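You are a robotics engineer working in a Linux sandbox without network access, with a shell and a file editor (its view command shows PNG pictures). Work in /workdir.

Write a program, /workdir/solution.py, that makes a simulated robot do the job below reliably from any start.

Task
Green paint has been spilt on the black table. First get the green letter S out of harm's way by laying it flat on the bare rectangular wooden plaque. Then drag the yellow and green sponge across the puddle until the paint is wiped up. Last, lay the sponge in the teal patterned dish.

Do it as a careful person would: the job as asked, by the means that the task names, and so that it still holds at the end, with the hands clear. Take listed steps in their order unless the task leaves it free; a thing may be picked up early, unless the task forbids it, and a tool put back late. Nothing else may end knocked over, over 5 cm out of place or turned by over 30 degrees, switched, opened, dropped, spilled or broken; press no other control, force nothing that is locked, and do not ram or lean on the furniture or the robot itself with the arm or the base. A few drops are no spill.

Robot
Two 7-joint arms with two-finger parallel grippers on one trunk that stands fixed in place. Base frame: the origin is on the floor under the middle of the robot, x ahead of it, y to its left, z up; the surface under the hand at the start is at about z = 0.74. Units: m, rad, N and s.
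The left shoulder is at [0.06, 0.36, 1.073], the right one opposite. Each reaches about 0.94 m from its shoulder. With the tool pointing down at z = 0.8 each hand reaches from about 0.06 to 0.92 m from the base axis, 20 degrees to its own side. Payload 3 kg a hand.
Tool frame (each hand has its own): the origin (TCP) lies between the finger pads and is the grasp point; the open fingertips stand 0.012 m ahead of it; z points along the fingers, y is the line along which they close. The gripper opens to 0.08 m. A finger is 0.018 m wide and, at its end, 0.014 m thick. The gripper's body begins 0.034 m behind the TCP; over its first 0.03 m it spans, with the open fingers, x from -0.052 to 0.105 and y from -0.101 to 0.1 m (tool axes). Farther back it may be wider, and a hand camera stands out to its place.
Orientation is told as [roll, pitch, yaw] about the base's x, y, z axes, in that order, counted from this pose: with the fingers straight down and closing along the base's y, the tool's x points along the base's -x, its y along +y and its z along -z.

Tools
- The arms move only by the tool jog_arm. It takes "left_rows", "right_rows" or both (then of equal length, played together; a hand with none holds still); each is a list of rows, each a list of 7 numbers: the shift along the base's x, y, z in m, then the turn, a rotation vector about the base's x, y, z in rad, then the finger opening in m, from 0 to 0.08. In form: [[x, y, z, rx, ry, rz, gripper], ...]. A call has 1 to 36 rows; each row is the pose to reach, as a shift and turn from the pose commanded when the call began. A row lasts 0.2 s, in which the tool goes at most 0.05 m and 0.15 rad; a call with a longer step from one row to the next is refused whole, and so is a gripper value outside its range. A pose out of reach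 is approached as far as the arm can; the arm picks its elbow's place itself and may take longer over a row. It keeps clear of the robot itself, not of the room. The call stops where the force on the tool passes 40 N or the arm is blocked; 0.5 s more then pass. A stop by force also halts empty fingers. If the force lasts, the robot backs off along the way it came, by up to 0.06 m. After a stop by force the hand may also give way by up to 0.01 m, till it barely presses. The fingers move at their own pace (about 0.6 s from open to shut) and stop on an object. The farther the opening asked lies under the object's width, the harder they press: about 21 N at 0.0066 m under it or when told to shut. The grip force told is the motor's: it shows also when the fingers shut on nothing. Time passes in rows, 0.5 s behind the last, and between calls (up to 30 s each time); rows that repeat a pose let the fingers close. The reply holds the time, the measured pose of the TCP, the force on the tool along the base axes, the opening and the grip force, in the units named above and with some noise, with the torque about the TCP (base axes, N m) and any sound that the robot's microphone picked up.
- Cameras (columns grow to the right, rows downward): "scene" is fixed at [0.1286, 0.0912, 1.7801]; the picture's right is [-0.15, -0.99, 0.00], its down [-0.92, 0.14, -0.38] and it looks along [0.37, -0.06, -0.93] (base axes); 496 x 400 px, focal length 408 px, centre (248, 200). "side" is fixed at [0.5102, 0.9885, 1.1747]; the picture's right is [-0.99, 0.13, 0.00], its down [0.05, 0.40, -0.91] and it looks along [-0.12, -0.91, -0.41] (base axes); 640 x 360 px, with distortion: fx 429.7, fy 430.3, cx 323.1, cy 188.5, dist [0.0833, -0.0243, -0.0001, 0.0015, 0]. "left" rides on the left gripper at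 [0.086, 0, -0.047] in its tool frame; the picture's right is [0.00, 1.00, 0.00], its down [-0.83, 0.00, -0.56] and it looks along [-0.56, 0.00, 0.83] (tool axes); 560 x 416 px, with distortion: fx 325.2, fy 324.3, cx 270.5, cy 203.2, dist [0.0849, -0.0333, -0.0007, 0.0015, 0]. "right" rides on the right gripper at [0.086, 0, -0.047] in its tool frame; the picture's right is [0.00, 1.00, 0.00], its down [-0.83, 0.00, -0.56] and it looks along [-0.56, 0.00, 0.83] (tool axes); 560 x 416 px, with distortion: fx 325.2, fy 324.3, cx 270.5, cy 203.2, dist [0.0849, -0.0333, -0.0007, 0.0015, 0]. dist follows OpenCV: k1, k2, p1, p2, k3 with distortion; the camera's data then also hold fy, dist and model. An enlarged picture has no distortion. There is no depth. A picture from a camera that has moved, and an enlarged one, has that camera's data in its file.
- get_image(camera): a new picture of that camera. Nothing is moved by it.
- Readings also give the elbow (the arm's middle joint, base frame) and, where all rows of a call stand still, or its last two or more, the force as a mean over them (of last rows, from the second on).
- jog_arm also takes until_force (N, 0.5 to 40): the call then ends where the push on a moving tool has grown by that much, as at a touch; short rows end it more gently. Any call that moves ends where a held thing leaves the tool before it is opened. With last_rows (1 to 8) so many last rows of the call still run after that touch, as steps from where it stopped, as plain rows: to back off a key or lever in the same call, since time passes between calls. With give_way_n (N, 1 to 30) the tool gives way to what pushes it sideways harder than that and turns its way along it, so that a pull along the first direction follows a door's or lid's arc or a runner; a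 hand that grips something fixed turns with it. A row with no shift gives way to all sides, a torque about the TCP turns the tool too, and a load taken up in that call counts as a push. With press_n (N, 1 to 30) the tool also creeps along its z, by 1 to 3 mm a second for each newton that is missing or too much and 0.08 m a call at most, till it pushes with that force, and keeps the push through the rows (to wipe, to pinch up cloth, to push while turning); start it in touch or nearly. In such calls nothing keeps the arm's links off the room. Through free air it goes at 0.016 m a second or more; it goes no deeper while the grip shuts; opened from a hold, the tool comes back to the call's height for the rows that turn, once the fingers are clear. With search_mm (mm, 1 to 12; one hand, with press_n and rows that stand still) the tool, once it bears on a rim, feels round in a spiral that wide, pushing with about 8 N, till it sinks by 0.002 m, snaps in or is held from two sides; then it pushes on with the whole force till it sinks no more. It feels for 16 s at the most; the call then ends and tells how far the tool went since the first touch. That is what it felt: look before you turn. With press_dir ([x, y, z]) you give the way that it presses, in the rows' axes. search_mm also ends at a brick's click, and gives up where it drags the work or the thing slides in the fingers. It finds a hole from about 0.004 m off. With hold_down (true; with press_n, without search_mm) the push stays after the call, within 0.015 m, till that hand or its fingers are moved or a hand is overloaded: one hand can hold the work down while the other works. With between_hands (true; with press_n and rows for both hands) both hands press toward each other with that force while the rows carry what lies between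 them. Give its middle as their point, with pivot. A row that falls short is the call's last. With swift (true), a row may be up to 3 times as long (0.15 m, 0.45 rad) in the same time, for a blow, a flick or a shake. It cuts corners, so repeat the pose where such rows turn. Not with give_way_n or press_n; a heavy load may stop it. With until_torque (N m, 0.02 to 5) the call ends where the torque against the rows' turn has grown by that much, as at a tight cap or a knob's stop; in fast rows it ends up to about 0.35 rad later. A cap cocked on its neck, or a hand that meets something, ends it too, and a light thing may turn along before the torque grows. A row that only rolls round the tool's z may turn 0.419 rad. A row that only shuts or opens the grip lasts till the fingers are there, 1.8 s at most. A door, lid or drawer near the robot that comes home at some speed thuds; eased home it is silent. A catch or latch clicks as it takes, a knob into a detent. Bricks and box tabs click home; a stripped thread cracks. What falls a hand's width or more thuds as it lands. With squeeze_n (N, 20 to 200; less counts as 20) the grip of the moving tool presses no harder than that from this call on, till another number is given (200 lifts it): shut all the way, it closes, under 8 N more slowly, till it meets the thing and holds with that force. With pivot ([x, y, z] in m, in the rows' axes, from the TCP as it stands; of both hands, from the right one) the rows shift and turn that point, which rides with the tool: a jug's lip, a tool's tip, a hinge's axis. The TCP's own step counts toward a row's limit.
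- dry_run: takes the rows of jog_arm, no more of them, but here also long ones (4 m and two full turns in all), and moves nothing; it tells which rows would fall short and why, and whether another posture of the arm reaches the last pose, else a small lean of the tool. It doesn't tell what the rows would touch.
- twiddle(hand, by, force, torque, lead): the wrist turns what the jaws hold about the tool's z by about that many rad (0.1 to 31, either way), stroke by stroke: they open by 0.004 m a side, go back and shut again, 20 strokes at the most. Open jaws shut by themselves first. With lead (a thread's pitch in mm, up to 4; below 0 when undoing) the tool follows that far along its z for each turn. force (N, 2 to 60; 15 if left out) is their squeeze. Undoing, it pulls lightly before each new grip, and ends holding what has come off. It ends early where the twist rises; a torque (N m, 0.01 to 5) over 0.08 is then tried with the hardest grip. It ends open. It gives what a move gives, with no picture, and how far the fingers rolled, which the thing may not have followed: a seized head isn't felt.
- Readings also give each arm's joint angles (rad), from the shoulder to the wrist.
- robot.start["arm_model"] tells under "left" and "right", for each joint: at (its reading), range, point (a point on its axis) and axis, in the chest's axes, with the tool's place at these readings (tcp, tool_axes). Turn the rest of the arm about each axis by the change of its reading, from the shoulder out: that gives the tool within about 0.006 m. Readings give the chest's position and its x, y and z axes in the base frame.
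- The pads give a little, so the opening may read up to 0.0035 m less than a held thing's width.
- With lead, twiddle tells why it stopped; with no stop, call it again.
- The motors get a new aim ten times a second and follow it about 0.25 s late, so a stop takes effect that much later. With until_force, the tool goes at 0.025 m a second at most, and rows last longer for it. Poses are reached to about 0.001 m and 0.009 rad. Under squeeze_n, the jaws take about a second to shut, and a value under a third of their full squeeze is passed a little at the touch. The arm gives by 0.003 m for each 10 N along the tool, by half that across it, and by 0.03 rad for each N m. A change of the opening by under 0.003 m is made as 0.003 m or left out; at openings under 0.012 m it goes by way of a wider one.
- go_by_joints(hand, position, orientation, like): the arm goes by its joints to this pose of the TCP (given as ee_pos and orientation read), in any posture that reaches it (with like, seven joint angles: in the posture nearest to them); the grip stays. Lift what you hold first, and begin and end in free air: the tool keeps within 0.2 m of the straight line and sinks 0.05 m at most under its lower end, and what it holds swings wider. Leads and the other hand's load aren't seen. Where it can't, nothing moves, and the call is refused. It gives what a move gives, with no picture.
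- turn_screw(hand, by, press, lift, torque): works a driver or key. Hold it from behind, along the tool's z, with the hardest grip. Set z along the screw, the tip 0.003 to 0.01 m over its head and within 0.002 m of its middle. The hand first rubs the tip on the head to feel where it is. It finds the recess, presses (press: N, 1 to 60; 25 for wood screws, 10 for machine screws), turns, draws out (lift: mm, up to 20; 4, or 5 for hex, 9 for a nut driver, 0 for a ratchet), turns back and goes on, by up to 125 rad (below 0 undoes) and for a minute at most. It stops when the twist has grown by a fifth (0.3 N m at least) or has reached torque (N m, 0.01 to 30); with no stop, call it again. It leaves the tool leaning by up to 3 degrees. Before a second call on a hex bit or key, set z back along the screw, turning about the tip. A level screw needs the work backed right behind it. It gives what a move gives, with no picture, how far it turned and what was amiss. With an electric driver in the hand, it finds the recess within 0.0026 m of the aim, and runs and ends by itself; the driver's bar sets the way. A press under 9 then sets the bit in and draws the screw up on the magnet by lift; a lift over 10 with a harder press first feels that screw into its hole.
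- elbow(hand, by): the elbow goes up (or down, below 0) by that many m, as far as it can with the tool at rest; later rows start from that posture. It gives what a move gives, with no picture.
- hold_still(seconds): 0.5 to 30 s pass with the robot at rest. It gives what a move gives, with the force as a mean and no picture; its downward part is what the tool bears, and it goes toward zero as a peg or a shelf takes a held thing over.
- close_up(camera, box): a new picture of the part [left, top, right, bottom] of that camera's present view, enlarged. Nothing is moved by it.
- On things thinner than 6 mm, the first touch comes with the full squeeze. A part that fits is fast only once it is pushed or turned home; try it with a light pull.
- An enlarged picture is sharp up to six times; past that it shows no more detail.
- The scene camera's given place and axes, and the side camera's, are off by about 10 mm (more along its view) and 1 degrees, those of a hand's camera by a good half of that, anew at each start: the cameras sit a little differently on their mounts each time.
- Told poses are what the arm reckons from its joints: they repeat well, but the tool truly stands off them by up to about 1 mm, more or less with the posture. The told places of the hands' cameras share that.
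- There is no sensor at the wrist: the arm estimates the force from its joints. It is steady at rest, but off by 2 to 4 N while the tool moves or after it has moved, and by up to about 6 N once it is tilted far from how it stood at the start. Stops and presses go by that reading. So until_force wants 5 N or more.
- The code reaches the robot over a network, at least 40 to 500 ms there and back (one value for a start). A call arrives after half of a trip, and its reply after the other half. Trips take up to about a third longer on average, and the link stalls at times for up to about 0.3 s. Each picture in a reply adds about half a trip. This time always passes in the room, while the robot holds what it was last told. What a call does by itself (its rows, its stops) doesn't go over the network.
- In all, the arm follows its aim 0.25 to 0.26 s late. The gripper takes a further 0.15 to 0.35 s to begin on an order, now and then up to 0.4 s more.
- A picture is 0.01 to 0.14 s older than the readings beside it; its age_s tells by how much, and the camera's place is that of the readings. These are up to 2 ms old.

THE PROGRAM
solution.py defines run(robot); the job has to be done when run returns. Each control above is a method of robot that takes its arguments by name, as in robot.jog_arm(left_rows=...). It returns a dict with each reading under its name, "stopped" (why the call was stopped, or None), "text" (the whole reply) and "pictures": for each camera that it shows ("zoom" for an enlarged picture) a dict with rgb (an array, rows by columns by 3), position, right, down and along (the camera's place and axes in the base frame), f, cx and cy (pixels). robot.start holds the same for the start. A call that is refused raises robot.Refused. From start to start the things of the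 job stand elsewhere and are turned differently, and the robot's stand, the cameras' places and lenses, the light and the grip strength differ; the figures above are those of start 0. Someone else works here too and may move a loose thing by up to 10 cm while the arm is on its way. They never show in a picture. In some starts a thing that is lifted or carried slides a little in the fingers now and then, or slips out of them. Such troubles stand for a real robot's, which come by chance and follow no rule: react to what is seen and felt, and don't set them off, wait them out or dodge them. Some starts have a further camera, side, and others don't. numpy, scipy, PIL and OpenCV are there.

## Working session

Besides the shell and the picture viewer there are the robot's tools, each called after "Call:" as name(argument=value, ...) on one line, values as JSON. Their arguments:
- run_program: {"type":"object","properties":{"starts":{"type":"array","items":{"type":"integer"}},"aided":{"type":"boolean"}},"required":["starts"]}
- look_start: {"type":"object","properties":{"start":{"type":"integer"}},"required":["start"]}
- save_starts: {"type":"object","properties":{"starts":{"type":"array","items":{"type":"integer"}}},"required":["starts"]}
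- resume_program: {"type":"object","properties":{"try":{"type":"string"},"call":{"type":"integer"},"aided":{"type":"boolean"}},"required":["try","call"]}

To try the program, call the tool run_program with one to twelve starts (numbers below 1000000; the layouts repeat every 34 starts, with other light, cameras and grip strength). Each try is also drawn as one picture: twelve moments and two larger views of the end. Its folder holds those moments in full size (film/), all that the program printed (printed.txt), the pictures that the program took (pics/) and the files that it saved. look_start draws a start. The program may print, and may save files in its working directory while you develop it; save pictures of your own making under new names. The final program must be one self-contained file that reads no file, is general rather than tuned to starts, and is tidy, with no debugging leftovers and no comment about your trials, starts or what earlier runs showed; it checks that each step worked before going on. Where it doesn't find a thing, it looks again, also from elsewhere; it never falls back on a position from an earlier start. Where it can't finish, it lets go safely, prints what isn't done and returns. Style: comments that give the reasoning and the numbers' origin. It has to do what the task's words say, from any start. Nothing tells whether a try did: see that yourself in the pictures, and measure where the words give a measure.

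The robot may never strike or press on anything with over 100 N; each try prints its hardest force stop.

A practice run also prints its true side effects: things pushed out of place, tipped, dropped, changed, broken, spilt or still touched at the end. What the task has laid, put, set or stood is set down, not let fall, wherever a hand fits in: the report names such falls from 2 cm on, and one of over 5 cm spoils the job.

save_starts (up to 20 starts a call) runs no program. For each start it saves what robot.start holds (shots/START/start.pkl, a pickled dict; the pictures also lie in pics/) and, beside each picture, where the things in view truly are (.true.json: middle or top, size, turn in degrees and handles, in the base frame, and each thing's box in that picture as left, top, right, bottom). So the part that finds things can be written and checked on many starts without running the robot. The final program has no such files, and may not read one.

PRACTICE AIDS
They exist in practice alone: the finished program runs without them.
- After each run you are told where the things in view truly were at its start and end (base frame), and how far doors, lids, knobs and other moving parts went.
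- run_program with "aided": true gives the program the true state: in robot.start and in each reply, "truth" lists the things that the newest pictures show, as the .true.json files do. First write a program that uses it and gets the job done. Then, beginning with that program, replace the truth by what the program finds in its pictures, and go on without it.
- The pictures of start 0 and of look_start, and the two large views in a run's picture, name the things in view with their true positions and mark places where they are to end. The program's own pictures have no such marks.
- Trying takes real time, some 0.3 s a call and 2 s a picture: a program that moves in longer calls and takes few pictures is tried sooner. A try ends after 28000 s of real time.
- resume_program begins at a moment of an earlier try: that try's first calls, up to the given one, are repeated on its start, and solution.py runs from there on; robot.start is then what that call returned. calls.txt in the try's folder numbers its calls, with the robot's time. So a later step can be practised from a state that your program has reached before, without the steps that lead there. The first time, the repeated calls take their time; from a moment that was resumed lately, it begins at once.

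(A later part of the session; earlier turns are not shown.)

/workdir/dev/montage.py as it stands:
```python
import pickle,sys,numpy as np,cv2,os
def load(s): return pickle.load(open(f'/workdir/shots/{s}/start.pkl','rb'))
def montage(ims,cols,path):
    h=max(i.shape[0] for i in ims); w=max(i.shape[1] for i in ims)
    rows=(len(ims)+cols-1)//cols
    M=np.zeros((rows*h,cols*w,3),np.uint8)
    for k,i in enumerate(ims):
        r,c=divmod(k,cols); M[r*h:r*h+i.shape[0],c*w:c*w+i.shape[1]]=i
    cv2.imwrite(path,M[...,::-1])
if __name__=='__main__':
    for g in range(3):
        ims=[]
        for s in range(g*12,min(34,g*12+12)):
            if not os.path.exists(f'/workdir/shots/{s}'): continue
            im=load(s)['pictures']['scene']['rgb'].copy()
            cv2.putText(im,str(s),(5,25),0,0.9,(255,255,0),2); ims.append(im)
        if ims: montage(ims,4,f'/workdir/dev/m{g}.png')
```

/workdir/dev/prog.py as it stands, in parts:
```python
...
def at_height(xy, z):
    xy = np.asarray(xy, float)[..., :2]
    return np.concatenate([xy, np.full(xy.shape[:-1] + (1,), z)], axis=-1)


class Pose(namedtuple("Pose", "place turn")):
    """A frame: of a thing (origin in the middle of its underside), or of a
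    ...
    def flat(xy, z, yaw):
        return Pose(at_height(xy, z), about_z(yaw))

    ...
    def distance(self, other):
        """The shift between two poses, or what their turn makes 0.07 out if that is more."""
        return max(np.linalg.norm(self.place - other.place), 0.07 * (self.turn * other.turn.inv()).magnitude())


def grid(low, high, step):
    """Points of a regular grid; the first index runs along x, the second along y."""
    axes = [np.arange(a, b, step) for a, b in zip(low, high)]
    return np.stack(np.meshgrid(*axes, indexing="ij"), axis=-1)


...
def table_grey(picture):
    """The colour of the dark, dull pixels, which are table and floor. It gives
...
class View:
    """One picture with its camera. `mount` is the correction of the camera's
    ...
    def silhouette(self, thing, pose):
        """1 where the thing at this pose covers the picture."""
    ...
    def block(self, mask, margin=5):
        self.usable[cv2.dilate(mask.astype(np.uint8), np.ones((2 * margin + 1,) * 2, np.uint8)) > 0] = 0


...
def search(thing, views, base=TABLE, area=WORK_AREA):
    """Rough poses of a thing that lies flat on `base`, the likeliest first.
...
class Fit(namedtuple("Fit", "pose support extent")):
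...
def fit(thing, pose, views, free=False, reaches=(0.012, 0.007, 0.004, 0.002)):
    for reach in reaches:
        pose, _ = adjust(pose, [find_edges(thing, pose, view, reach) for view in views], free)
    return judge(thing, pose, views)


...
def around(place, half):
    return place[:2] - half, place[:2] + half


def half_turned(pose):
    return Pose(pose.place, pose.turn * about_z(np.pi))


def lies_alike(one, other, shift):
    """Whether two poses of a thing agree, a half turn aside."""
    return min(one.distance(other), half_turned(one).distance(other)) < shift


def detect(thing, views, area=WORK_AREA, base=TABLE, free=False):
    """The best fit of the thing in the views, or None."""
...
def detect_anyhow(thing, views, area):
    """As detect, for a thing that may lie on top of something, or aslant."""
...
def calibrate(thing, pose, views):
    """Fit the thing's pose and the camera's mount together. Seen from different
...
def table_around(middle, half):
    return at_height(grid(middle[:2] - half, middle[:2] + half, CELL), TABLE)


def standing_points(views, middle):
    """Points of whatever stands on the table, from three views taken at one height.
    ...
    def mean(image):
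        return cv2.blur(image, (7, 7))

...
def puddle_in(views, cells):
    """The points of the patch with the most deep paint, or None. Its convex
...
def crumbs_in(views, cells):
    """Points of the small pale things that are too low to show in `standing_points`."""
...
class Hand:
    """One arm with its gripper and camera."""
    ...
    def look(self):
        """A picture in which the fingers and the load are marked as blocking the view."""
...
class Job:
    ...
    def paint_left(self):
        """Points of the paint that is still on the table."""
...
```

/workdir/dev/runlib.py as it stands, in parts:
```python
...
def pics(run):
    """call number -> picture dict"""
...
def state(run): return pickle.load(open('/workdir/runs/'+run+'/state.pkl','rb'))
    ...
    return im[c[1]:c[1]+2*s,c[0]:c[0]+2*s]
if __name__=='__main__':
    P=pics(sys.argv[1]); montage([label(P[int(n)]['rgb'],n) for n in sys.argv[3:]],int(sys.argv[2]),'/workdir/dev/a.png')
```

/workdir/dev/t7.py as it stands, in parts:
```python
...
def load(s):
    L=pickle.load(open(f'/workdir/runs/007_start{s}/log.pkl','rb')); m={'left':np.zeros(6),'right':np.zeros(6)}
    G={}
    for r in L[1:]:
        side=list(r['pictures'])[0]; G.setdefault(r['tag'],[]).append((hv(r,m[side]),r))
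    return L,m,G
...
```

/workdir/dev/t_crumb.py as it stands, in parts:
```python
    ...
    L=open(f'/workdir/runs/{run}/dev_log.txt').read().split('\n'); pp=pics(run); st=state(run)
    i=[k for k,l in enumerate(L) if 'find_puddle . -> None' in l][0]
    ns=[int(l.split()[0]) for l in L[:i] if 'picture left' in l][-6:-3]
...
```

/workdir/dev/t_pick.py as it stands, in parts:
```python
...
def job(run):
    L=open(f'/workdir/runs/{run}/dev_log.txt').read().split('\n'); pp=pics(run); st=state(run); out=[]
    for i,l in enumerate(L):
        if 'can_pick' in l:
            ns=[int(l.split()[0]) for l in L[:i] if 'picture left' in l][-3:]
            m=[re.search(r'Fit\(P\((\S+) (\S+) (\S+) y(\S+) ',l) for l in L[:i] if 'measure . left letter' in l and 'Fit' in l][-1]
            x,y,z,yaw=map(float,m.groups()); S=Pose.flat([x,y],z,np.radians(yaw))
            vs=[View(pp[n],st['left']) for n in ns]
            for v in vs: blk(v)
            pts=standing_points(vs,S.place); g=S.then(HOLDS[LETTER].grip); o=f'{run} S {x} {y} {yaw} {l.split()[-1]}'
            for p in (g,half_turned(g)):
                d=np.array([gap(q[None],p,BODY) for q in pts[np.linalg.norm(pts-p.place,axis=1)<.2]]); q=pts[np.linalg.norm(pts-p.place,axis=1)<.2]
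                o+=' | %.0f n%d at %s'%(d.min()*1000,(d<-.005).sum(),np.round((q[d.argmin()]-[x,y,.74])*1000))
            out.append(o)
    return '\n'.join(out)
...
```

View /workdir/dev/a.png

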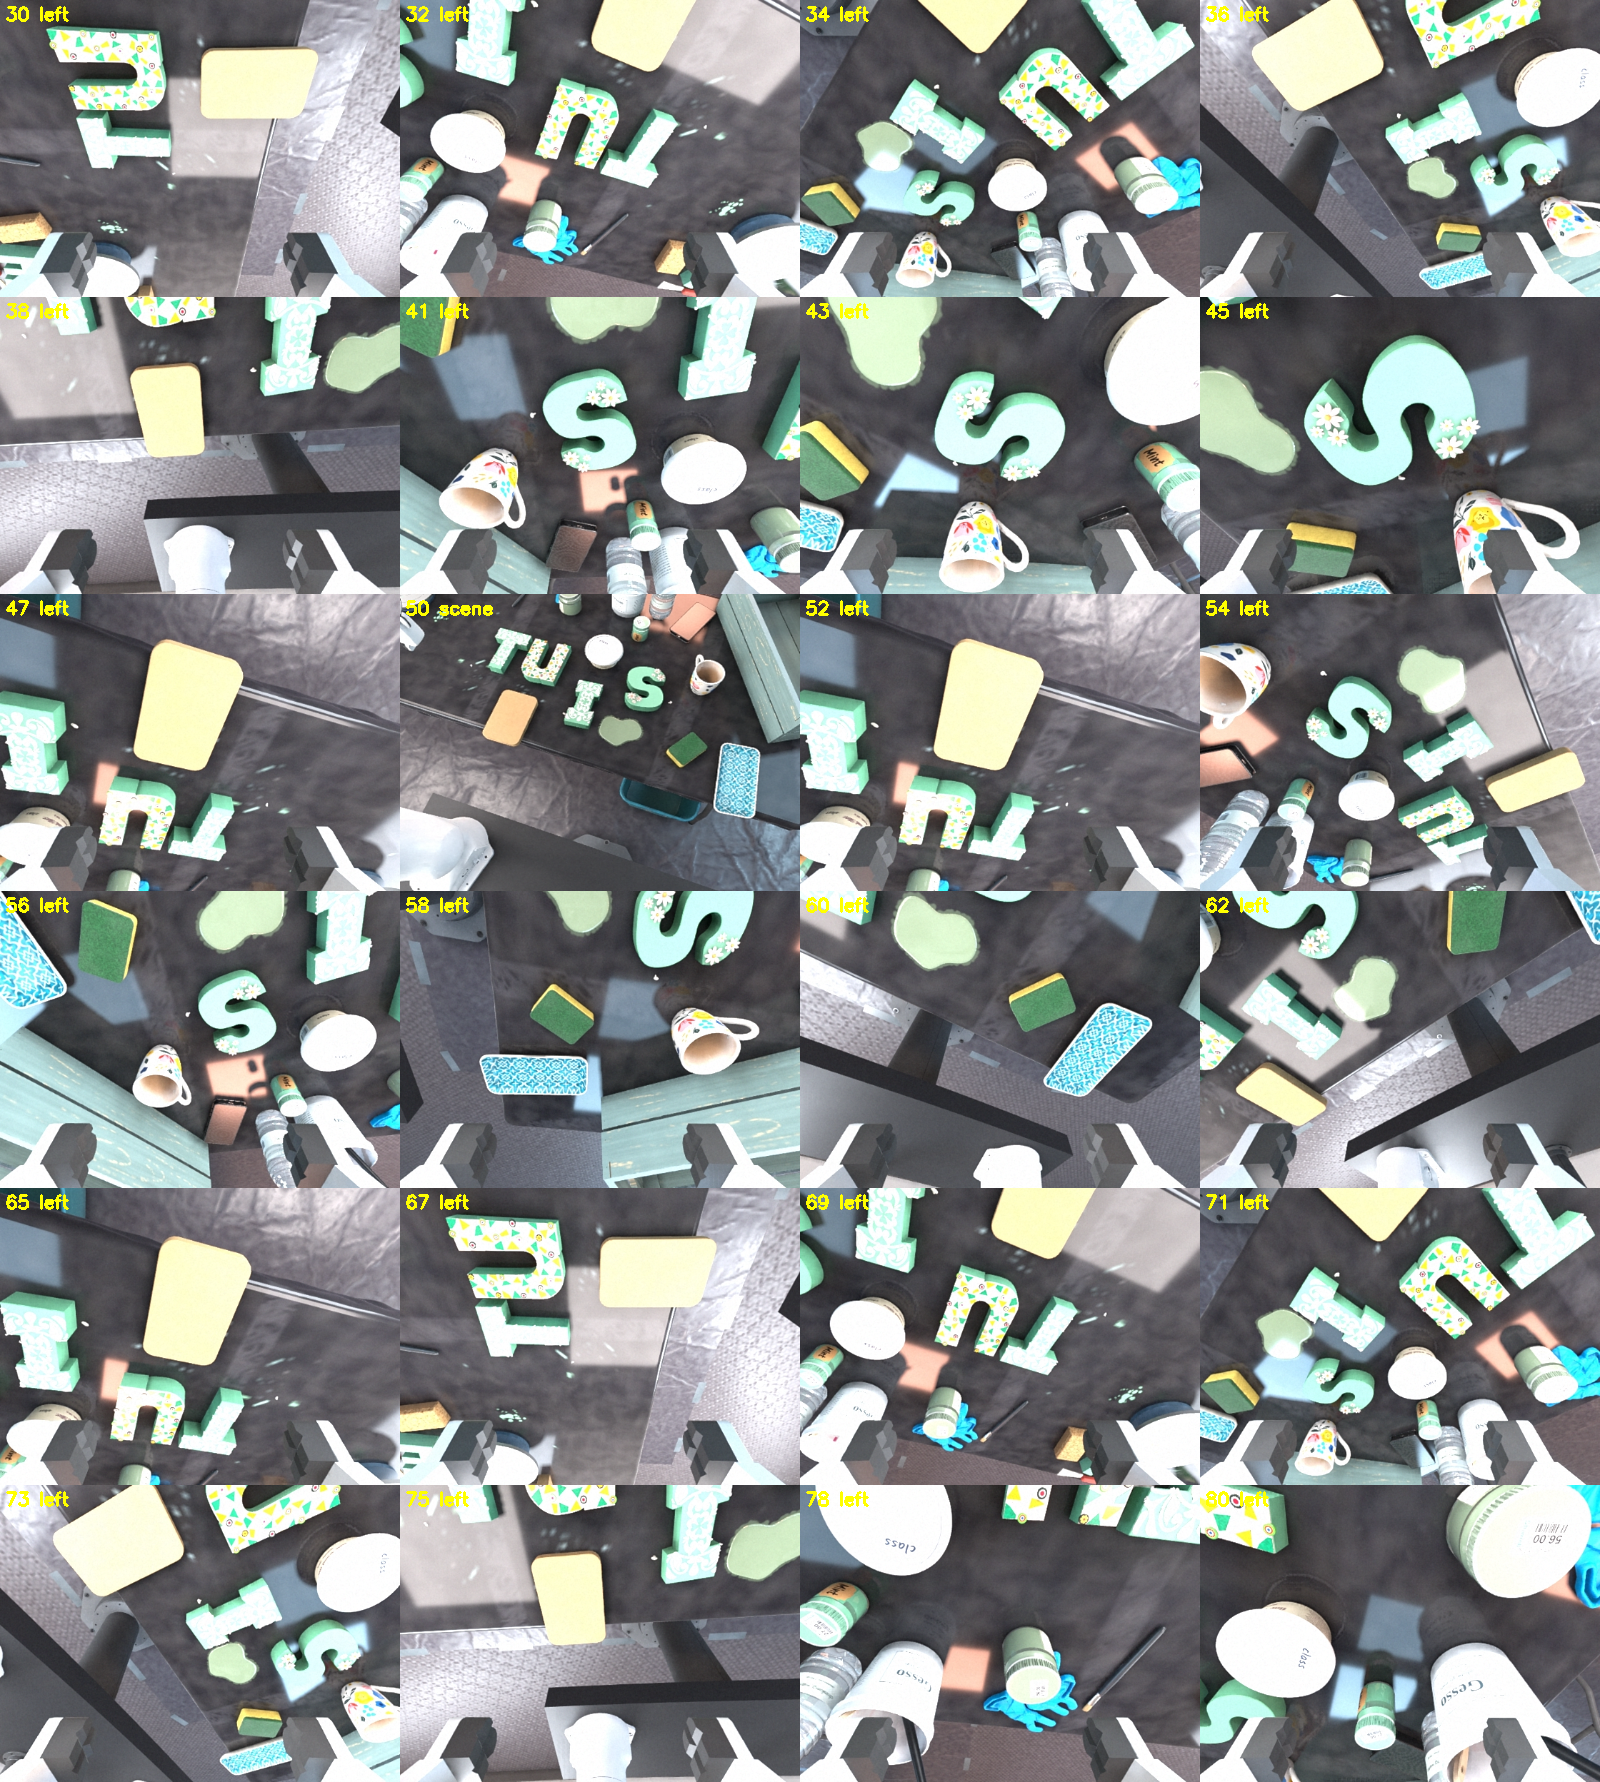

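```bash
cd /workdir && ls shots | sort -n | tr '\n' ' '; ls shots/0 shots/0/pics; ls dev; cat dev/t_reg.py
```

```text
0 1 2 3 4 5 6 7 8 9 10 11 12 13 14 15 16 17 18 19 20 21 22 23 24 25 26 27 28 29 30 31 32 33 shots/0:
pics
start.pkl

shots/0/pics:
000_left.json
000_left.png
000_left.true.json
000_right.json
000_right.png
000_right.true.json
000_scene.json
000_scene.png
000_scene.true.json
000_side.json
000_side.png
000_side.true.json
a.png
audit.py
b.png
base.py
brief.py
build.sh
cases.py
colstat.py
ed.py
final_v1.py
gather.py
geo.py
hook.py
m0.png
m1.png
m2.png
montage.py
p1_vision.py
p2_maps.py
p3_hand.py
p4_job.py
prog.py
runlib.py
s0.npy
sabotage.py
show.py
showlog.py
spoly.py
t7.py
t_crumb.py
t_dims.py
t_end.py
t_glare.py
t_grip.py
t_hand.py
t_hand2.py
t_held.py
t_map.py
t_map2.py
t_ov.py
t_paint.py
t_pick.py
t_pl.py
t_reg.py
t_rel.py
t_scene.py
t_wipe.py
t_x.py
truth.py
from cases import *
import prog
from prog import *
T={t.name:t for t in (LETTER,PLAQUE,DISH,SPONGE)}
from multiprocessing import Pool
def one(c):
    vs=views_of(c,prog); pose=pose_of(c['pose'],prog)
    f=detect_anyhow(T[c['name']],vs,around(pose.place,.14))
    return "%s %-8s z%.3f was s%.2f e%.2f now s%.2f e%.2f z%.4f tilt %.1f d%.4f"%(c['run'],c['name'],c['pose'][2],c['s'],c['e'],f.support,f.extent,f.pose.place[2],np.degrees(f.pose.tilt),np.linalg.norm(f.pose.place-pose.place))
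C=[c for c in cases(sys.argv[2:]) if c['name'] in sys.argv[1].split(',')]
C=[c for i,c in enumerate(C) if c['run']!='012_start2' or c['name']!='sponge' or i%8==0]
cv2.setNumThreads(1)
with Pool(4) as p: print("\n".join(p.map(one,C)))
```

Call:
save_starts(starts=[1000,1001,1002,1003,1004,1005,1006,1007,1008,1009,1010,1011,1012,1013,1014,1015,1016,1017,1018,215])

```text
shots/1000: start.pkl, pics/000_scene.true.json, pics/000_right.true.json, pics/000_left.true.json, pics/000_side.true.json
shots/1001: start.pkl, pics/000_scene.true.json, pics/000_right.true.json, pics/000_left.true.json, pics/000_side.true.json
shots/1002: start.pkl, pics/000_scene.true.json, pics/000_right.true.json, pics/000_left.true.json, pics/000_side.true.json
shots/1003: start.pkl, pics/000_scene.true.json, pics/000_right.true.json, pics/000_left.true.json, pics/000_side.true.json
shots/1004: start.pkl, pics/000_scene.true.json, pics/000_right.true.json, pics/000_left.true.json, pics/000_side.true.json
shots/1005: start.pkl, pics/000_scene.true.json, pics/000_right.true.json, pics/000_left.true.json, pics/000_side.true.json
shots/1006: start.pkl, pics/000_scene.true.json, pics/000_right.true.json, pics/000_left.true.json, pics/000_side.true.json
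shots/1007: start.pkl, pics/000_scene.true.json, pics/000_right.true.json, pics/000_left.true.json, pics/000_side.true.json
shots/1008: start.pkl, pics/000_scene.true.json, pics/000_right.true.json, pics/000_left.true.json, pics/000_side.true.json
shots/1009: start.pkl, pics/000_scene.true.json, pics/000_right.true.json, pics/000_left.true.json, pics/000_side.true.json
shots/1010: start.pkl, pics/000_scene.true.json, pics/000_right.true.json, pics/000_left.true.json, pics/000_side.true.json
shots/1011: start.pkl, pics/000_scene.true.json, pics/000_right.true.json, pics/000_left.true.json, pics/000_side.true.json
shots/1012: start.pkl, pics/000_scene.true.json, pics/000_right.true.json, pics/000_left.true.json, pics/000_side.true.json
shots/1013: start.pkl, pics/000_scene.true.json, pics/000_right.true.json, pics/000_left.true.json, pics/000_side.true.json
shots/1014: start.pkl, pics/000_scene.true.json, pics/000_right.true.json, pics/000_left.true.json, pics/000_side.true.json
shots/1015: start.pkl, pics/000_scene.true.json, pics/000_right.true.json, pics/000_left.true.json, pics/000_side.true.json
shots/1016: start.pkl, pics/000_scene.true.json, pics/000_right.true.json, pics/000_left.true.json, pics/000_side.true.json
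shots/1017: start.pkl, pics/000_scene.true.json, pics/000_right.true.json, pics/000_left.true.json, pics/000_side.true.json
shots/1018: start.pkl, pics/000_scene.true.json, pics/000_right.true.json, pics/000_left.true.json, pics/000_side.true.json
shots/215: start.pkl, pics/000_scene.true.json, pics/000_right.true.json, pics/000_left.true.json, pics/000_side.true.json
```

Call:
save_starts(starts=[1019,1020,1021,1022,1023,1024,1025,1026,1027,1028,1029,1030,1031,1032,1033,1034,1035,1036,1037,1038])

```text
shots/1019: start.pkl, pics/000_scene.true.json, pics/000_right.true.json, pics/000_left.true.json, pics/000_side.true.json
shots/1020: start.pkl, pics/000_scene.true.json, pics/000_right.true.json, pics/000_left.true.json, pics/000_side.true.json
shots/1021: start.pkl, pics/000_scene.true.json, pics/000_right.true.json, pics/000_left.true.json, pics/000_side.true.json
shots/1022: start.pkl, pics/000_scene.true.json, pics/000_right.true.json, pics/000_left.true.json, pics/000_side.true.json
shots/1023: start.pkl, pics/000_scene.true.json, pics/000_right.true.json, pics/000_left.true.json, pics/000_side.true.json
shots/1024: start.pkl, pics/000_scene.true.json, pics/000_right.true.json, pics/000_left.true.json, pics/000_side.true.json
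shots/1025: start.pkl, pics/000_scene.true.json, pics/000_right.true.json, pics/000_left.true.json, pics/000_side.true.json
shots/1026: start.pkl, pics/000_scene.true.json, pics/000_right.true.json, pics/000_left.true.json, pics/000_side.true.json
shots/1027: start.pkl, pics/000_scene.true.json, pics/000_right.true.json, pics/000_left.true.json, pics/000_side.true.json
shots/1028: start.pkl, pics/000_scene.true.json, pics/000_right.true.json, pics/000_left.true.json, pics/000_side.true.json
shots/1029: start.pkl, pics/000_scene.true.json, pics/000_right.true.json, pics/000_left.true.json, pics/000_side.true.json
shots/1030: start.pkl, pics/000_scene.true.json, pics/000_right.true.json, pics/000_left.true.json, pics/000_side.true.json
shots/1031: start.pkl, pics/000_scene.true.json, pics/000_right.true.json, pics/000_left.true.json, pics/000_side.true.json
shots/1032: start.pkl, pics/000_scene.true.json, pics/000_right.true.json, pics/000_left.true.json, pics/000_side.true.json
shots/1033: start.pkl, pics/000_scene.true.json, pics/000_right.true.json, pics/000_left.true.json, pics/000_side.true.json
shots/1034: start.pkl, pics/000_scene.true.json, pics/000_right.true.json, pics/000_left.true.json, pics/000_side.true.json
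shots/1035: start.pkl, pics/000_scene.true.json, pics/000_right.true.json, pics/000_left.true.json, pics/000_side.true.json
shots/1036: start.pkl, pics/000_scene.true.json, pics/000_right.true.json, pics/000_left.true.json, pics/000_side.true.json
shots/1037: start.pkl, pics/000_scene.true.json, pics/000_right.true.json, pics/000_left.true.json, pics/000_side.true.json
shots/1038: start.pkl, pics/000_scene.true.json, pics/000_right.true.json, pics/000_left.true.json, pics/000_side.true.json
```

Call:
save_starts(starts=[1039,1040,1041,1042,1043,1044,1045,1046,1047,1048,1049,1050,1051,1052,1053,1054,1055,1056,1057,1058])

```text
shots/1039: start.pkl, pics/000_scene.true.json, pics/000_right.true.json, pics/000_left.true.json, pics/000_side.true.json
shots/1040: start.pkl, pics/000_scene.true.json, pics/000_right.true.json, pics/000_left.true.json, pics/000_side.true.json
shots/1041: start.pkl, pics/000_scene.true.json, pics/000_right.true.json, pics/000_left.true.json, pics/000_side.true.json
shots/1042: start.pkl, pics/000_scene.true.json, pics/000_right.true.json, pics/000_left.true.json, pics/000_side.true.json
shots/1043: start.pkl, pics/000_scene.true.json, pics/000_right.true.json, pics/000_left.true.json, pics/000_side.true.json
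shots/1044: start.pkl, pics/000_scene.true.json, pics/000_right.true.json, pics/000_left.true.json, pics/000_side.true.json
shots/1045: start.pkl, pics/000_scene.true.json, pics/000_right.true.json, pics/000_left.true.json, pics/000_side.true.json
shots/1046: start.pkl, pics/000_scene.true.json, pics/000_right.true.json, pics/000_left.true.json, pics/000_side.true.json
shots/1047: start.pkl, pics/000_scene.true.json, pics/000_right.true.json, pics/000_left.true.json, pics/000_side.true.json
shots/1048: start.pkl, pics/000_scene.true.json, pics/000_right.true.json, pics/000_left.true.json, pics/000_side.true.json
shots/1049: start.pkl, pics/000_scene.true.json, pics/000_right.true.json, pics/000_left.true.json, pics/000_side.true.json
shots/1050: start.pkl, pics/000_scene.true.json, pics/000_right.true.json, pics/000_left.true.json, pics/000_side.true.json
shots/1051: start.pkl, pics/000_scene.true.json, pics/000_right.true.json, pics/000_left.true.json, pics/000_side.true.json
shots/1052: start.pkl, pics/000_scene.true.json, pics/000_right.true.json, pics/000_left.true.json, pics/000_side.true.json
shots/1053: start.pkl, pics/000_scene.true.json, pics/000_right.true.json, pics/000_left.true.json, pics/000_side.true.json
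shots/1054: start.pkl, pics/000_scene.true.json, pics/000_right.true.json, pics/000_left.true.json, pics/000_side.true.json
shots/1055: start.pkl, pics/000_scene.true.json, pics/000_right.true.json, pics/000_left.true.json, pics/000_side.true.json
shots/1056: start.pkl, pics/000_scene.true.json, pics/000_right.true.json, pics/000_left.true.json, pics/000_side.true.json
shots/1057: start.pkl, pics/000_scene.true.json, pics/000_right.true.json, pics/000_left.true.json, pics/000_side.true.json
shots/1058: start.pkl, pics/000_scene.true.json, pics/000_right.true.json, pics/000_left.true.json, pics/000_side.true.json
```

Call:
save_starts(starts=[1059,1060,1061,1062,1063,1064,1065,1066,1067,1068,1069,1070,1071,1072,1073,1074,1075,1076,1077,1078])

```text
shots/1059: start.pkl, pics/000_scene.true.json, pics/000_right.true.json, pics/000_left.true.json, pics/000_side.true.json
shots/1060: start.pkl, pics/000_scene.true.json, pics/000_right.true.json, pics/000_left.true.json, pics/000_side.true.json
shots/1061: start.pkl, pics/000_scene.true.json, pics/000_right.true.json, pics/000_left.true.json, pics/000_side.true.json
shots/1062: start.pkl, pics/000_scene.true.json, pics/000_right.true.json, pics/000_left.true.json, pics/000_side.true.json
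shots/1063: start.pkl, pics/000_scene.true.json, pics/000_right.true.json, pics/000_left.true.json, pics/000_side.true.json
shots/1064: start.pkl, pics/000_scene.true.json, pics/000_right.true.json, pics/000_left.true.json, pics/000_side.true.json
shots/1065: start.pkl, pics/000_scene.true.json, pics/000_right.true.json, pics/000_left.true.json, pics/000_side.true.json
shots/1066: start.pkl, pics/000_scene.true.json, pics/000_right.true.json, pics/000_left.true.json, pics/000_side.true.json
shots/1067: start.pkl, pics/000_scene.true.json, pics/000_right.true.json, pics/000_left.true.json, pics/000_side.true.json
shots/1068: start.pkl, pics/000_scene.true.json, pics/000_right.true.json, pics/000_left.true.json, pics/000_side.true.json
shots/1069: start.pkl, pics/000_scene.true.json, pics/000_right.true.json, pics/000_left.true.json, pics/000_side.true.json
shots/1070: start.pkl, pics/000_scene.true.json, pics/000_right.true.json, pics/000_left.true.json, pics/000_side.true.json
shots/1071: start.pkl, pics/000_scene.true.json, pics/000_right.true.json, pics/000_left.true.json, pics/000_side.true.json
shots/1072: start.pkl, pics/000_scene.true.json, pics/000_right.true.json, pics/000_left.true.json, pics/000_side.true.json
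shots/1073: start.pkl, pics/000_scene.true.json, pics/000_right.true.json, pics/000_left.true.json, pics/000_side.true.json
shots/1074: start.pkl, pics/000_scene.true.json, pics/000_right.true.json, pics/000_left.true.json, pics/000_side.true.json
shots/1075: start.pkl, pics/000_scene.true.json, pics/000_right.true.json, pics/000_left.true.json, pics/000_side.true.json
shots/1076: start.pkl, pics/000_scene.true.json, pics/000_right.true.json, pics/000_left.true.json, pics/000_side.true.json
shots/1077: start.pkl, pics/000_scene.true.json, pics/000_right.true.json, pics/000_left.true.json, pics/000_side.true.json
shots/1078: start.pkl, pics/000_scene.true.json, pics/000_right.true.json, pics/000_left.true.json, pics/000_side.true.json
```

```bash
cd /workdir/dev; cat > t_expo.py <<'E'
from runlib import *
import prog as P, os
rows={}
for d in sorted(glob.glob('/workdir/shots/*'))+sorted(glob.glob('/workdir/runs/*')):
    s=int(re.findall(r'\d+',d.split('/')[-1])[-1])
    if s in rows or not os.path.exists(d+'/pics/000_left.png'): continue
    rows[s]=[P.table_grey({'rgb':cv2.imread(f'{d}/pics/000_{c}.png')[...,::-1]}) for c in ('scene','left','right')]
pickle.dump(rows,open('expo.pkl','wb'))
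print(len(rows))
for i,c in enumerate(('scene','left','right')):
    o=sorted(rows,key=lambda s:rows[s][i].mean())
    print(c,np.percentile([rows[s][i].mean() for s in rows],[0,5,25,50,75,95,100]).round())
    print(' dark',[(s,int(rows[s][i].mean())) for s in o[:8]])
    print(' bright',[(s,int(rows[s][i].mean())) for s in o[-12:]])
    o=sorted(rows,key=lambda s:rows[s][i][0]/rows[s][i][2])
    print(' cast',[(s,round(float(rows[s][i][0]/rows[s][i][2]),2)) for s in o[:4]+o[-4:]])
E
python t_expo.py
```

```text
197
scene [32. 45. 50. 53. 58. 64. 77.]
 dark [(87, 32), (65, 40), (28, 40), (102, 40), (1064, 41), (211, 42), (1026, 43), (1009, 43)]
 bright [(162, 63), (17, 63), (204, 64), (1067, 64), (215, 65), (1056, 65), (21, 66), (1039, 66), (1050, 67), (146, 72), (127, 73), (61, 76)]
 cast [(28, 0.73), (1055, 0.81), (116, 0.81), (133, 0.81), (52, 1.04), (184, 1.06), (5, 1.07), (25, 1.07)]
left [33. 42. 46. 50. 53. 60. 88.]
 dark [(1042, 32), (1002, 35), (111, 37), (204, 38), (214, 39), (8, 40), (1047, 40), (2, 41)]
 bright [(1030, 59), (1027, 59), (132, 59), (105, 59), (75, 60), (58, 60), (17, 60), (176, 62), (142, 62), (1070, 64), (51, 73), (215, 88)]
 cast [(1072, 0.77), (1038, 0.8), (1029, 0.83), (57, 0.84), (75, 1.09), (1045, 1.1), (1054, 1.13), (1070, 1.19)]
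right [43. 47. 52. 57. 62. 71. 98.]
 dark [(1063, 42), (1038, 43), (1006, 43), (1077, 44), (215, 45), (87, 47), (1045, 47), (1008, 47)]
 bright [(126, 68), (31, 71), (1022, 71), (165, 71), (1033, 71), (1036, 72), (122, 72), (114, 73), (1041, 73), (25, 75), (1048, 82), (24, 97)]
 cast [(1061, 0.74), (62, 0.82), (128, 0.83), (1059, 0.83), (108, 1.11), (1025, 1.11), (1078, 1.12), (119, 1.2)]
```

```bash
cd /workdir/dev && cat cases.py hook.py sabotage.py ed.py; nproc; grep -n "picture\|measure\|still" ../runs/022_start165/dev_log.txt | cut -c1-170 | head -70
```

```text
"""regression cases: every 'measure' in the logged runs with its pictures"""
from runlib import *
import os
def cases(runs=None):
    out=[]
    for d in sorted(glob.glob('/workdir/runs/*/state.pkl')):
        run=d.split('/')[-2]
        if runs and not any(run.startswith(r) for r in runs): continue
        last=[]; seen={}; S=None
        for l in open('/workdir/runs/%s/dev_log.txt'%run):
            m=re.match(r'(\d+) picture (\w+)',l)
            if m: last.append(int(m.group(1))); continue
            m=re.search(r'measure \. (\w+) (letter S|plaque|dish|sponge) .*-> Fit\(P\((\S+) (\S+) (\S+) y(\S+) t(\S+)\) s(\S+) e(\S+)\)',l)
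            if m:
                hand,name=m.group(1),m.group(2); x,y,z,yaw,t,s,e=map(float,m.groups()[2:])
                n=2 if seen.get(hand) else 3; seen[hand]=True
                out.append(dict(run=run,hand=hand,name=name,pose=(x,y,z,yaw),s=s,e=e,tilt=t,calls=last[-n:],S=S))
                if name=='letter S': S=(x,y,z,yaw)
    return out
_P={}
def views_of(c,prog):
    if c['run'] not in _P: _P.clear(); _P[c['run']]=(pics(c['run']),state(c['run']))
    P,st=_P[c['run']]
    vs=[prog.View(P[n],st[c['hand']]) for n in c['calls']]
    for v in vs:
        rows,cols=np.indices(v.usable.shape); p=v.picture
        v.usable[(rows>p['cy']+.28*p['f'])&(np.abs(cols-p['cx'])>(.04-.012)/.092*p['f'])]=0
        if c['name']=='plaque' and c['S']: v.block(v.silhouette(prog.LETTER,pose_of(c['S'],prog)),3)
    return vs
def pose_of(t,prog): return prog.Pose.flat(t[:2],t[2],np.radians(t[3]))


# ---- development hook: detailed log into a file
import time as _time
_log = open("dev_log.txt", "w")
def _p(*a):
    print(*a, file=_log, flush=True)
def _fmt(x):
    if isinstance(x, Pose):
        return "P(%.4f %.4f %.4f y%.1f t%.1f)" % (*x.place, np.degrees(x.yaw), np.degrees(x.tilt))
    if isinstance(x, Fit):
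        return "Fit(%s s%.2f e%.2f)" % (_fmt(x.pose), x.support, x.extent)
    if isinstance(x, Thing): return x.name
    if isinstance(x, Hand): return x.side
    if isinstance(x, np.ndarray): return str(np.round(x * 1.0, 4)) if x.size < 7 else "arr%s" % (x.shape,)
    if isinstance(x, (tuple, list)): return "[" + ", ".join(map(_fmt, x)) + "]" if len(x) < 5 else "list%d" % len(x)
    if isinstance(x, (float, np.floating)): return "%.4f" % x
    if isinstance(x, (View, Job)): return "."
    return str(x)
def _trace(cls, name):
    f = cls.__dict__[name]
    static = isinstance(f, staticmethod)
    f = f.__func__ if static else f
    def g(*a, **k):
        try:
            r = f(*a, **k)
        except Setback as e:
            _p("  ", name, *map(_fmt, a), "RAISED", e); raise
        _p("  ", name, *map(_fmt, a), "->", _fmt(r)); return r
    setattr(cls, name, staticmethod(g) if static else g)
for _n in ("measure", "pick", "roomiest", "touch_down", "release", "plan_stroke", "paint_left", "find_puddle", "lay", "can_pick", "draw_letter_near"):
    _trace(Job, _n)
_trace(Hand, "feel")
_fit = fit
def fit(thing, pose, views, free=False, reaches=(0.012, 0.007, 0.004, 0.002)):
    r = _fit(thing, pose, views, free, reaches)
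    if reaches == (0.006, 0.003, 0.002): _p("   still?", thing.name, _fmt(r), "shift %.4f" % np.linalg.norm(r.pose.place - pose.place))
    return r
class _Spy:
    def __init__(s, r):
        s.r = r; s.start = r.start if "arm_model" in r.start else dict(r.start, arm_model={"left": {"point": [[.06, .36, 0]]}, "right": {"point": [[.06, -.36, 0]]}}); s.Refused = r.Refused; s.n = 0; s.T = {}
    def jog_arm(s, **k):
        s.n += 1; r = s.r.jog_arm(**k); h = "left" if "left_rows" in k else "right"
        _p(s.n, "t%.1f" % r["t"], h, len(k[h + "_rows"]), {a: b for a, b in k.items() if "rows" not in a} or "", r[h + "_ee_pos"], r[h + "_orientation"],
           "F", r[h + "_wrist_force"], r[h + "_gripper_width"], r[h + "_gripper_force"], (r["stopped"] or "")[:90])
        return r
    def get_image(s, **k):
        s.n += 1; r = s.r.get_image(**k); _p(s.n, "picture", k["camera"])
        for t in r.get("truth", []):
            if "centre" in t and t["name"] in ("daisy letter", "bare plaque", "sponge", "patterned dish"):
                v = (t["centre"], t.get("yaw"), t.get("tilt"))
                if s.T.get(t["name"]) != v: _p("      TRUTH", t["name"], *v)
                s.T[t["name"]] = v
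        return r
_run = run
def run(robot):
    import pickle
    jobs = []
    init = Job.__init__
    def init2(self, r): init(self, r); jobs.append(self)
    Job.__init__ = init2
    try:
        _run(_Spy(robot))
    finally:
        j = jobs[0]
        pickle.dump(dict(obstacles=j.obstacles, left=j.left.mount, right=j.right.mount, puddle=j.puddle, crumbs=j.crumbs), open("state.pkl", "wb"))
        _p("mounts", np.round(j.left.mount * 1000, 1), np.round(j.right.mount * 1000, 1), "cpu", _time.process_time())

# ---- practice only: drop things in mid-carry, and corrupt remembered poses
_rng = np.random.default_rng(int(_time.time() * 1000) % 2 ** 31)
_done = set()
_carry = Job.carry
_count = {"sponge": 0}
_drop_at = _rng.choice(["wipe", "dish", "dish"])
def _drop(job, hand, pose):
    _carry(job, hand, pose)
    _p("SABOTAGE drop", hand.load.name, _fmt(hand.pose))
    rows = [[0, 0, 0, 0, 0, 0, min(.08, hand.width + .008) if hand.load is LETTER else .075]] * 3
    job.robot.jog_arm(**{hand.side + "_rows": rows})
    job.robot.jog_arm(**{hand.side + "_rows": [[0, 0, 0, 0, 0, 0, hand.opening]] * 4})
    hand.follow([hand.aim] * 2)
_lay = Job.lay
def lay(self, hand, support):
    if ("drop", support) not in _done and (support is PLAQUE or _drop_at == "dish"):
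        _done.add(("drop", support))
        path = hand.line(hand.aim, self.place_on(hand, support), 0.01)
        _drop(self, hand, path[int(len(path) * _rng.uniform(*((0.2, 0.95) if support is PLAQUE else (0.6, 0.95))))])
    if ("move", support) not in _done:
        _done.add(("move", support))
        a, r = _rng.uniform(0, 6.28), _rng.uniform(0.03, 0.1)
        k = self.known[support]
        self.known[support] = Pose(k.place + [abs(r * np.cos(a)) * (1 if support is PLAQUE else -1), r * np.sin(a), 0], k.turn)
        _p("SABOTAGE move", support.name, _fmt(self.known[support]))
    return _lay(self, hand, support)
Job.lay = lay
_stroke = Job.stroke
def stroke(self, first, last):
    if _drop_at == "wipe" and "wipe" not in _done:
        _done.add("wipe"); _drop(self, self.right, last)
    return _stroke(self, first, last)
Job.stroke = stroke
def edit(f,pairs):
    s=open(f).read()
    for a,b in pairs:
        assert s.count(a)==1,(s.count(a),a)
        s=s.replace(a,b)
    open(f,'w').write(s)
2
3:3 picture scene
5:5 picture left
7:7 picture left
9:9 picture left
10:   measure . left letter S [0.7536 0.0244 0.74  ] -> Fit(P(0.7379 0.0243 0.7400 y0.6 t0.0) s0.82 e2.36)
12:11 picture left
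14:13 picture left
15:   measure . left plaque [0.5447 0.3996 0.74  ] -> Fit(P(0.5351 0.3934 0.7400 y-1.3 t0.0) s1.00 e2.00)
17:15 picture left
19:17 picture left
21:19 picture left
25:21 picture left
26:   still? letter S Fit(P(0.7377 0.0247 0.7400 y0.6 t0.0) s0.85 e0.59) shift 0.0004
28:23 picture left
29:   still? letter S Fit(P(0.7374 0.0251 0.7400 y0.4 t0.0) s0.75 e0.30) shift 0.0009
37:28 picture left
38:   still? plaque Fit(P(0.5353 0.3935 0.7400 y-1.2 t0.0) s0.97 e0.20) shift 0.0001
50:36 picture left
52:38 picture left
53:   measure . left letter S [0.5354 0.3936 0.7612] -> Fit(P(0.5352 0.3962 0.7580 y1.2 t0.0) s0.90 e1.72)
55:40 picture left
57:42 picture left
58:   measure . left plaque [0.5351 0.3934 0.74  ] -> Fit(P(0.5346 0.3933 0.7400 y-1.2 t0.0) s1.00 e0.74)
61:45 picture left
63:47 picture left
65:49 picture left
67:51 picture left
69:53 picture left
71:55 picture left
73:57 picture left
77:60 picture right
79:62 picture right
81:64 picture right
82:   measure . right dish [ 0.5686 -0.3902  0.74  ] -> Fit(P(0.5569 -0.3851 0.7400 y113.7 t0.0) s1.00 e3.00)
84:66 picture right
86:68 picture right
88:70 picture right
90:72 picture right
92:74 picture right
93:   measure . right sponge [ 0.4978 -0.1442  0.74  ] -> Fit(P(0.4980 -0.1461 0.7400 y22.4 t0.0) s0.96 e1.92)
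96:76 picture right
97:   still? sponge Fit(P(0.4992 -0.1468 0.7400 y22.6 t0.0) s0.97 e0.97) shift 0.0013
99:78 picture right
100:   still? sponge Fit(P(0.4993 -0.1469 0.7400 y22.5 t0.0) s0.96 e0.80) shift 0.0015
133:99 picture left
135:101 picture left
137:103 picture left
139:105 picture left
154:115 picture left
156:117 picture left
158:119 picture left
160:121 picture left
166:125 picture right
167:   still? dish Fit(P(0.5567 -0.3841 0.7400 y113.7 t0.0) s1.00 e0.38) shift 0.0010
180:134 picture right
182:136 picture right
183:   measure . right dish [ 0.5569 -0.3851  0.74  ] -> Fit(P(0.5570 -0.3850 0.7400 y113.7 t0.0) s1.00 e2.00)
185:138 picture right
187:140 picture right
188:   measure . right sponge [ 0.555  -0.3783  0.7444] -> Fit(P(0.5545 -0.3788 0.7450 y114.0 t0.0) s1.00 e2.00)
191:143 picture left
193:145 picture left
194:   measure . left letter S [0.5352 0.3962 0.758 ] -> Fit(P(0.5355 0.3956 0.7580 y1.3 t0.0) s0.90 e1.71)
196:147 picture left
198:149 picture left
199:   measure . left plaque [0.5346 0.3933 0.74  ] -> Fit(P(0.5349 0.3930 0.7400 y-1.2 t0.0) s1.00 e0.74)
```

```bash
cd /workdir/dev && cat > t_gain.py <<'E'
"""replay the vision of logged runs with another exposure and cast: t_gain.py gain[,cast] ... -- runs"""
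from runlib import *
import importlib, os
P=importlib.import_module(os.environ.get('PROG','prog'))
from multiprocessing import Pool
from scipy.spatial import cKDTree
T={t.name:t for t in (P.LETTER,P.PLAQUE,P.DISH,P.SPONGE)}
EX=pickle.load(open('expo.pkl','rb'))
def pose(m): x,y,z,yaw=map(float,m[:4]); return P.Pose.flat([x,y],z,np.radians(yaw))
def dist(a,b): return 9.99 if a is None else min(a.pose.distance(b),P.half_turned(a.pose).distance(b))
def replay(args):
    run,gain,cast,parts=args
    pp=pics(run); st=state(run); s=int(run.split('start')[1])
    k={c:(gain*n/g.mean() if gain else 1)*np.array([cast**.5,1,cast**-.5]) for c,n,g in zip(('scene','left','right'),(53,50,57),EX[s])}
    rng=np.random.default_rng(0)
    for p in pp.values():
        if gain:
            a=p['rgb'].astype(np.float32); a[a>=252]=255/min(k[p['cam']].min(),1)
            p['rgb']=np.clip(np.minimum(a*k[p['cam']],255)+rng.normal(0,1.2,a.shape),0,255).astype(np.uint8)
    class R:
        def get_image(self,camera): return {'pictures':{camera:self.p}}
    H={}
    for side in ('left','right'):
        h=H[side]=P.Hand.__new__(P.Hand); h.robot=R(); h.side=side; h.greys=[]; h.load=None; h.mount=st[side].copy(); h.reading={side+'_gripper_width':.08}; h.cal=False
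    out=[]; views=[]; known={}; scene=None; bad=lambda t:out.append(t); stats={}
    for l in open(f'/workdir/runs/{run}/dev_log.txt'):
        m=re.match(r'\d+ t\S+ (\w+) .* F \[.*\] (\S+) (\S+)',l)
        if m: h=H[m[1]]; h.reading[h.side+'_gripper_width']=w=float(m[2]); h.load=(P.LETTER if m[1]=='left' else P.SPONGE) if float(m[3])>3 and w>.012 else None; continue
        m=re.match(r'(\d+) picture (\w+)',l)
        if m:
            if m[2]=='scene': scene=scene or P.View(pp[int(m[1])],np.zeros(6))
            else: h=H[m[2]]; h.robot.p=pp[int(m[1])]; views.append(h.look()); views[-1].n=int(m[1])
            continue
        m=re.search(r'measure \. (\w+) (letter S|plaque|dish|sponge) .*-> Fit\(P\((\S+) (\S+) (\S+) y(\S+) t(\S+)\) s(\S+) e(\S+)\)',l)
        if m:
            h,th,ref=H[m[1]],T[m[2]],pose(m.groups()[2:]); vs=views[-(2 if h.cal else 3):]
            if float(m[8])<.6 or float(m[7])>0: h.cal=True; continue
            if 'm' in parts:
                if th not in known:
                    f=P.detect(th,[scene]); d=9.99 if f is None else np.linalg.norm((f.pose.place-ref.place)[:2])
                    if d>.1: bad(f'scene {th.name} d{d:.2f}')
                for v in vs:
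                    if th is P.PLAQUE: v.block(v.silhouette(P.LETTER,known[P.LETTER]),3)
                    f=P.detect(th,[v],P.around(ref.place,.25)); d=9.99 if f is None else np.linalg.norm((f.pose.place-ref.place)[:2])
                    if d>.04: bad(f'single {th.name} #{v.n} d{d:.2f}')
                if h.cal: f=P.detect_anyhow(th,vs,P.around(ref.place,.14))
                else: f=P.calibrate(th,f.pose,vs) if f else None; h.mount[:]=st[h.side]
                if f is None or not f.sound or dist(f,ref)>.0025: bad(f'measure {th.name} #{vs[-1].n} '+('None' if f is None else f's{f.support:.2f} e{f.extent:.2f} d{dist(f,ref):.4f}'))
                stats.setdefault(th.name,[]).append(f.support if f else 0)
            h.cal=True; known[th]=ref; continue
        m=re.search(r'still\? (letter S|plaque|dish|sponge) Fit\(P\((\S+) (\S+) (\S+) y(\S+) t(\S+)\) s(\S+) e(\S+)\) shift (\S+)',l)
        if m and 's' in parts:
            th=T[m[1]]; need,sh=(.35,.005) if th in P.HOLDS else (.65,.008)
            if float(m[7])>need and float(m[9])<.004:
                f=P.fit(th,known[th],views[-1:],reaches=(.006,.003,.002)); stats.setdefault('still '+th.name,[]).append(f.support)
                if f.support<=need+.05 or not P.lies_alike(f.pose,known[th],sh*.8): bad(f'still {th.name} #{views[-1].n} s{f.support:.2f} d{dist(f,known[th]):.4f}')
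        if 'find_puddle . ->' in l and 'p' in parts:
            r=P.puddle_in([scene],P.at_height(P.grid(*P.WORK_AREA,P.CELL),P.TABLE))
            if r is None or np.linalg.norm(r.mean(0)-st['puddle'])>.04: bad(f'scene puddle {None if r is None else r.mean(0).round(2)}')
            r=P.puddle_in(views[-7:-3],P.table_around(st['puddle'],.16))
            if r is None or np.linalg.norm(r.mean(0)-st['puddle'])>.005: bad(f'puddle {None if r is None else (r.mean(0)-st["puddle"]).round(3)}')
            stats['puddle']=[0 if r is None else len(r)]; stats['crumbs']=[len(P.crumbs_in(views[-7:-3],P.table_around(st['puddle'],.25)))]
            ob=P.standing_points(views[-3:],st['puddle']+[.05,0,0]); st['new']=ob
            ref=st['obstacles'][np.linalg.norm(st['obstacles']-st['puddle'],axis=1)<.17]
            stats['mapmiss']=[np.percentile(cKDTree(ob[:,:2]).query(ref[:,:2])[0],99)*1000]
        m=re.search(r'paint_left \. -> (?:arr\((\d+))?',l)
        if m and 'p' in parts:
            j=P.Job.__new__(P.Job); j.obstacles=st['new'][np.linalg.norm((st['new']-st['puddle'])[:,:2],axis=1)>.06]; j.obstacles=j.obstacles[np.linalg.norm((j.obstacles-known[P.SPONGE].place)[:,:2],axis=1)>.08]
            j.puddle=st['puddle']; j.known=known; j.carry=j.roomiest=lambda *a:None; j.right=H['right']; j.right.aim=known[P.DISH]; j.left=H['left']; j.left.park=lambda:None; j.paint_views=lambda p:views[-4:]
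            n=len(j.paint_left()); was=int(m[1] or 0); stats.setdefault('left',[]).append(n)
            if (n>P.FEW)!=(was>P.FEW): bad(f'paint_left {n} was {was}')
    return run,gain,cast,out,stats
if __name__=='__main__':
    cv2.setNumThreads(1); i=sys.argv.index('--'); parts=os.environ.get('PARTS','msp')
    runs=[d.split('/')[-2] for d in sorted(glob.glob('/workdir/runs/*/state.pkl')) if any(d.split('/')[-2].startswith(r) for r in sys.argv[i+1:])]
    with Pool(2) as pool:
        for a in sys.argv[1:i]:
            g,c=(list(map(float,a.split(',')))+[1])[:2]; S={}
            print('== gain',g,'cast',c,flush=True)
            for run,_,_,out,stats in pool.map(replay,[(r,g,c,parts) for r in runs],1):
                if out: print('  ',run,len(out),'; '.join(out[:6]))
                for k,v in stats.items(): S.setdefault(k,[]).extend(v)
            print('   '+' | '.join(f'{k} {min(v):.2f}/{np.median(v):.2f}/{max(v):.2f}' for k,v in S.items()),flush=True)
E
time python t_gain.py 0 1.5 1.8 0.55 -- 022_start146 022_start152 022_start165 022_start180
```

```text
== gain 0.0 cast 1
   letter S 0.82/0.90/0.95 | plaque 0.97/1.00/1.00 | still letter S 0.73/0.86/0.97 | still plaque 0.97/0.98/1.00 | puddle 2609.00/2631.00/2641.00 | crumbs 558.00/864.50/980.00 | mapmiss 3.00/3.00/3.00 | dish 0.96/0.99/1.00 | sponge 0.89/0.97/1.00 | still sponge 0.54/0.96/0.98 | left 0.00/155.00/400.00 | still dish 0.91/0.99/1.00
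== gain 1.5 cast 1
   022_start146 11 single letter S #9 d0.23; measure letter S #9 s0.19 e0.25 d0.2049; single plaque #11 d9.99; single plaque #13 d0.28; measure plaque #13 None; single letter S #36 d0.07
   022_start152 16 measure letter S #9 s0.22 e0.62 d0.0184; scene plaque d9.99; single plaque #11 d9.99; measure letter S #35 s0.63 e1.18 d0.0038; single plaque #37 d9.99; single plaque #63 d9.99
   022_start165 2 scene letter S d0.43; single letter S #145 d0.11
   022_start180 8 scene letter S d0.25; single letter S #7 d0.22; single letter S #37 d0.07; single letter S #39 d0.12; measure letter S #39 s0.11 e0.19 d0.0810; single letter S #142 d0.17
   letter S 0.00/0.43/0.89 | plaque 0.00/0.98/1.00 | still letter S 0.71/0.81/0.95 | still plaque 0.57/0.91/1.00 | puddle 2633.00/2647.50/2662.00 | crumbs 655.00/1179.00/1842.00 | mapmiss 18.25/21.21/21.63 | dish 0.90/0.95/0.99 | sponge 0.90/0.95/1.00 | still sponge 0.53/0.96/0.98 | left 0.00/151.50/408.00 | still dish 0.90/0.99/1.00
== gain 1.8 cast 1
   022_start146 16 single letter S #7 d0.22; single letter S #9 d0.19; measure letter S #9 s0.17 e0.26 d0.1706; scene plaque d0.60; single plaque #11 d9.99; single plaque #13 d0.28
   022_start152 26 measure letter S #9 s0.23 e0.65 d0.0443; scene plaque d9.99; single plaque #11 d9.99; single plaque #13 d9.99; measure plaque #13 None; single letter S #31 d9.99
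   022_start165 12 measure letter S #9 s0.13 e0.38 d0.1047; scene plaque d9.99; single plaque #13 d0.26; measure plaque #13 None; single letter S #36 d0.09; single letter S #38 d0.17
   022_start180 16 scene letter S d0.25; single letter S #7 d0.22; single letter S #9 d0.23; measure letter S #9 s0.21 e0.26 d0.1988; scene plaque d0.52; single plaque #11 d9.99
   letter S 0.00/0.05/0.23 | plaque 0.00/0.73/0.99 | still letter S 0.70/0.80/0.93 | still plaque 0.35/0.66/0.97 | puddle 0.00/746.00/2639.00 | crumbs 241.00/310.00/1520.00 | mapmiss 21.04/21.54/21.63 | dish 0.64/0.91/0.93 | sponge 0.90/0.94/1.00 | still sponge 0.51/0.97/0.98 | left 0.00/121.50/339.00 | still dish 0.88/0.99/1.00
== gain 0.55 cast 1
   022_start146 2 scene plaque d0.52; scene puddle [ 0.57 -0.01  0.74]
   letter S 0.87/0.91/0.96 | plaque 0.98/1.00/1.00 | still letter S 0.80/0.89/0.97 | still plaque 0.97/0.98/1.00 | puddle 2584.00/2591.00/2612.00 | crumbs 470.00/676.50/818.00 | mapmiss 3.00/3.00/6.71 | dish 0.96/1.00/1.00 | sponge 0.79/0.94/1.00 | still sponge 0.50/0.97/0.98 | left 0.00/144.50/382.00 | still dish 0.91/0.99/1.00
real	2m9.787s
user	3m49.864s
sys	0m1.451s
```

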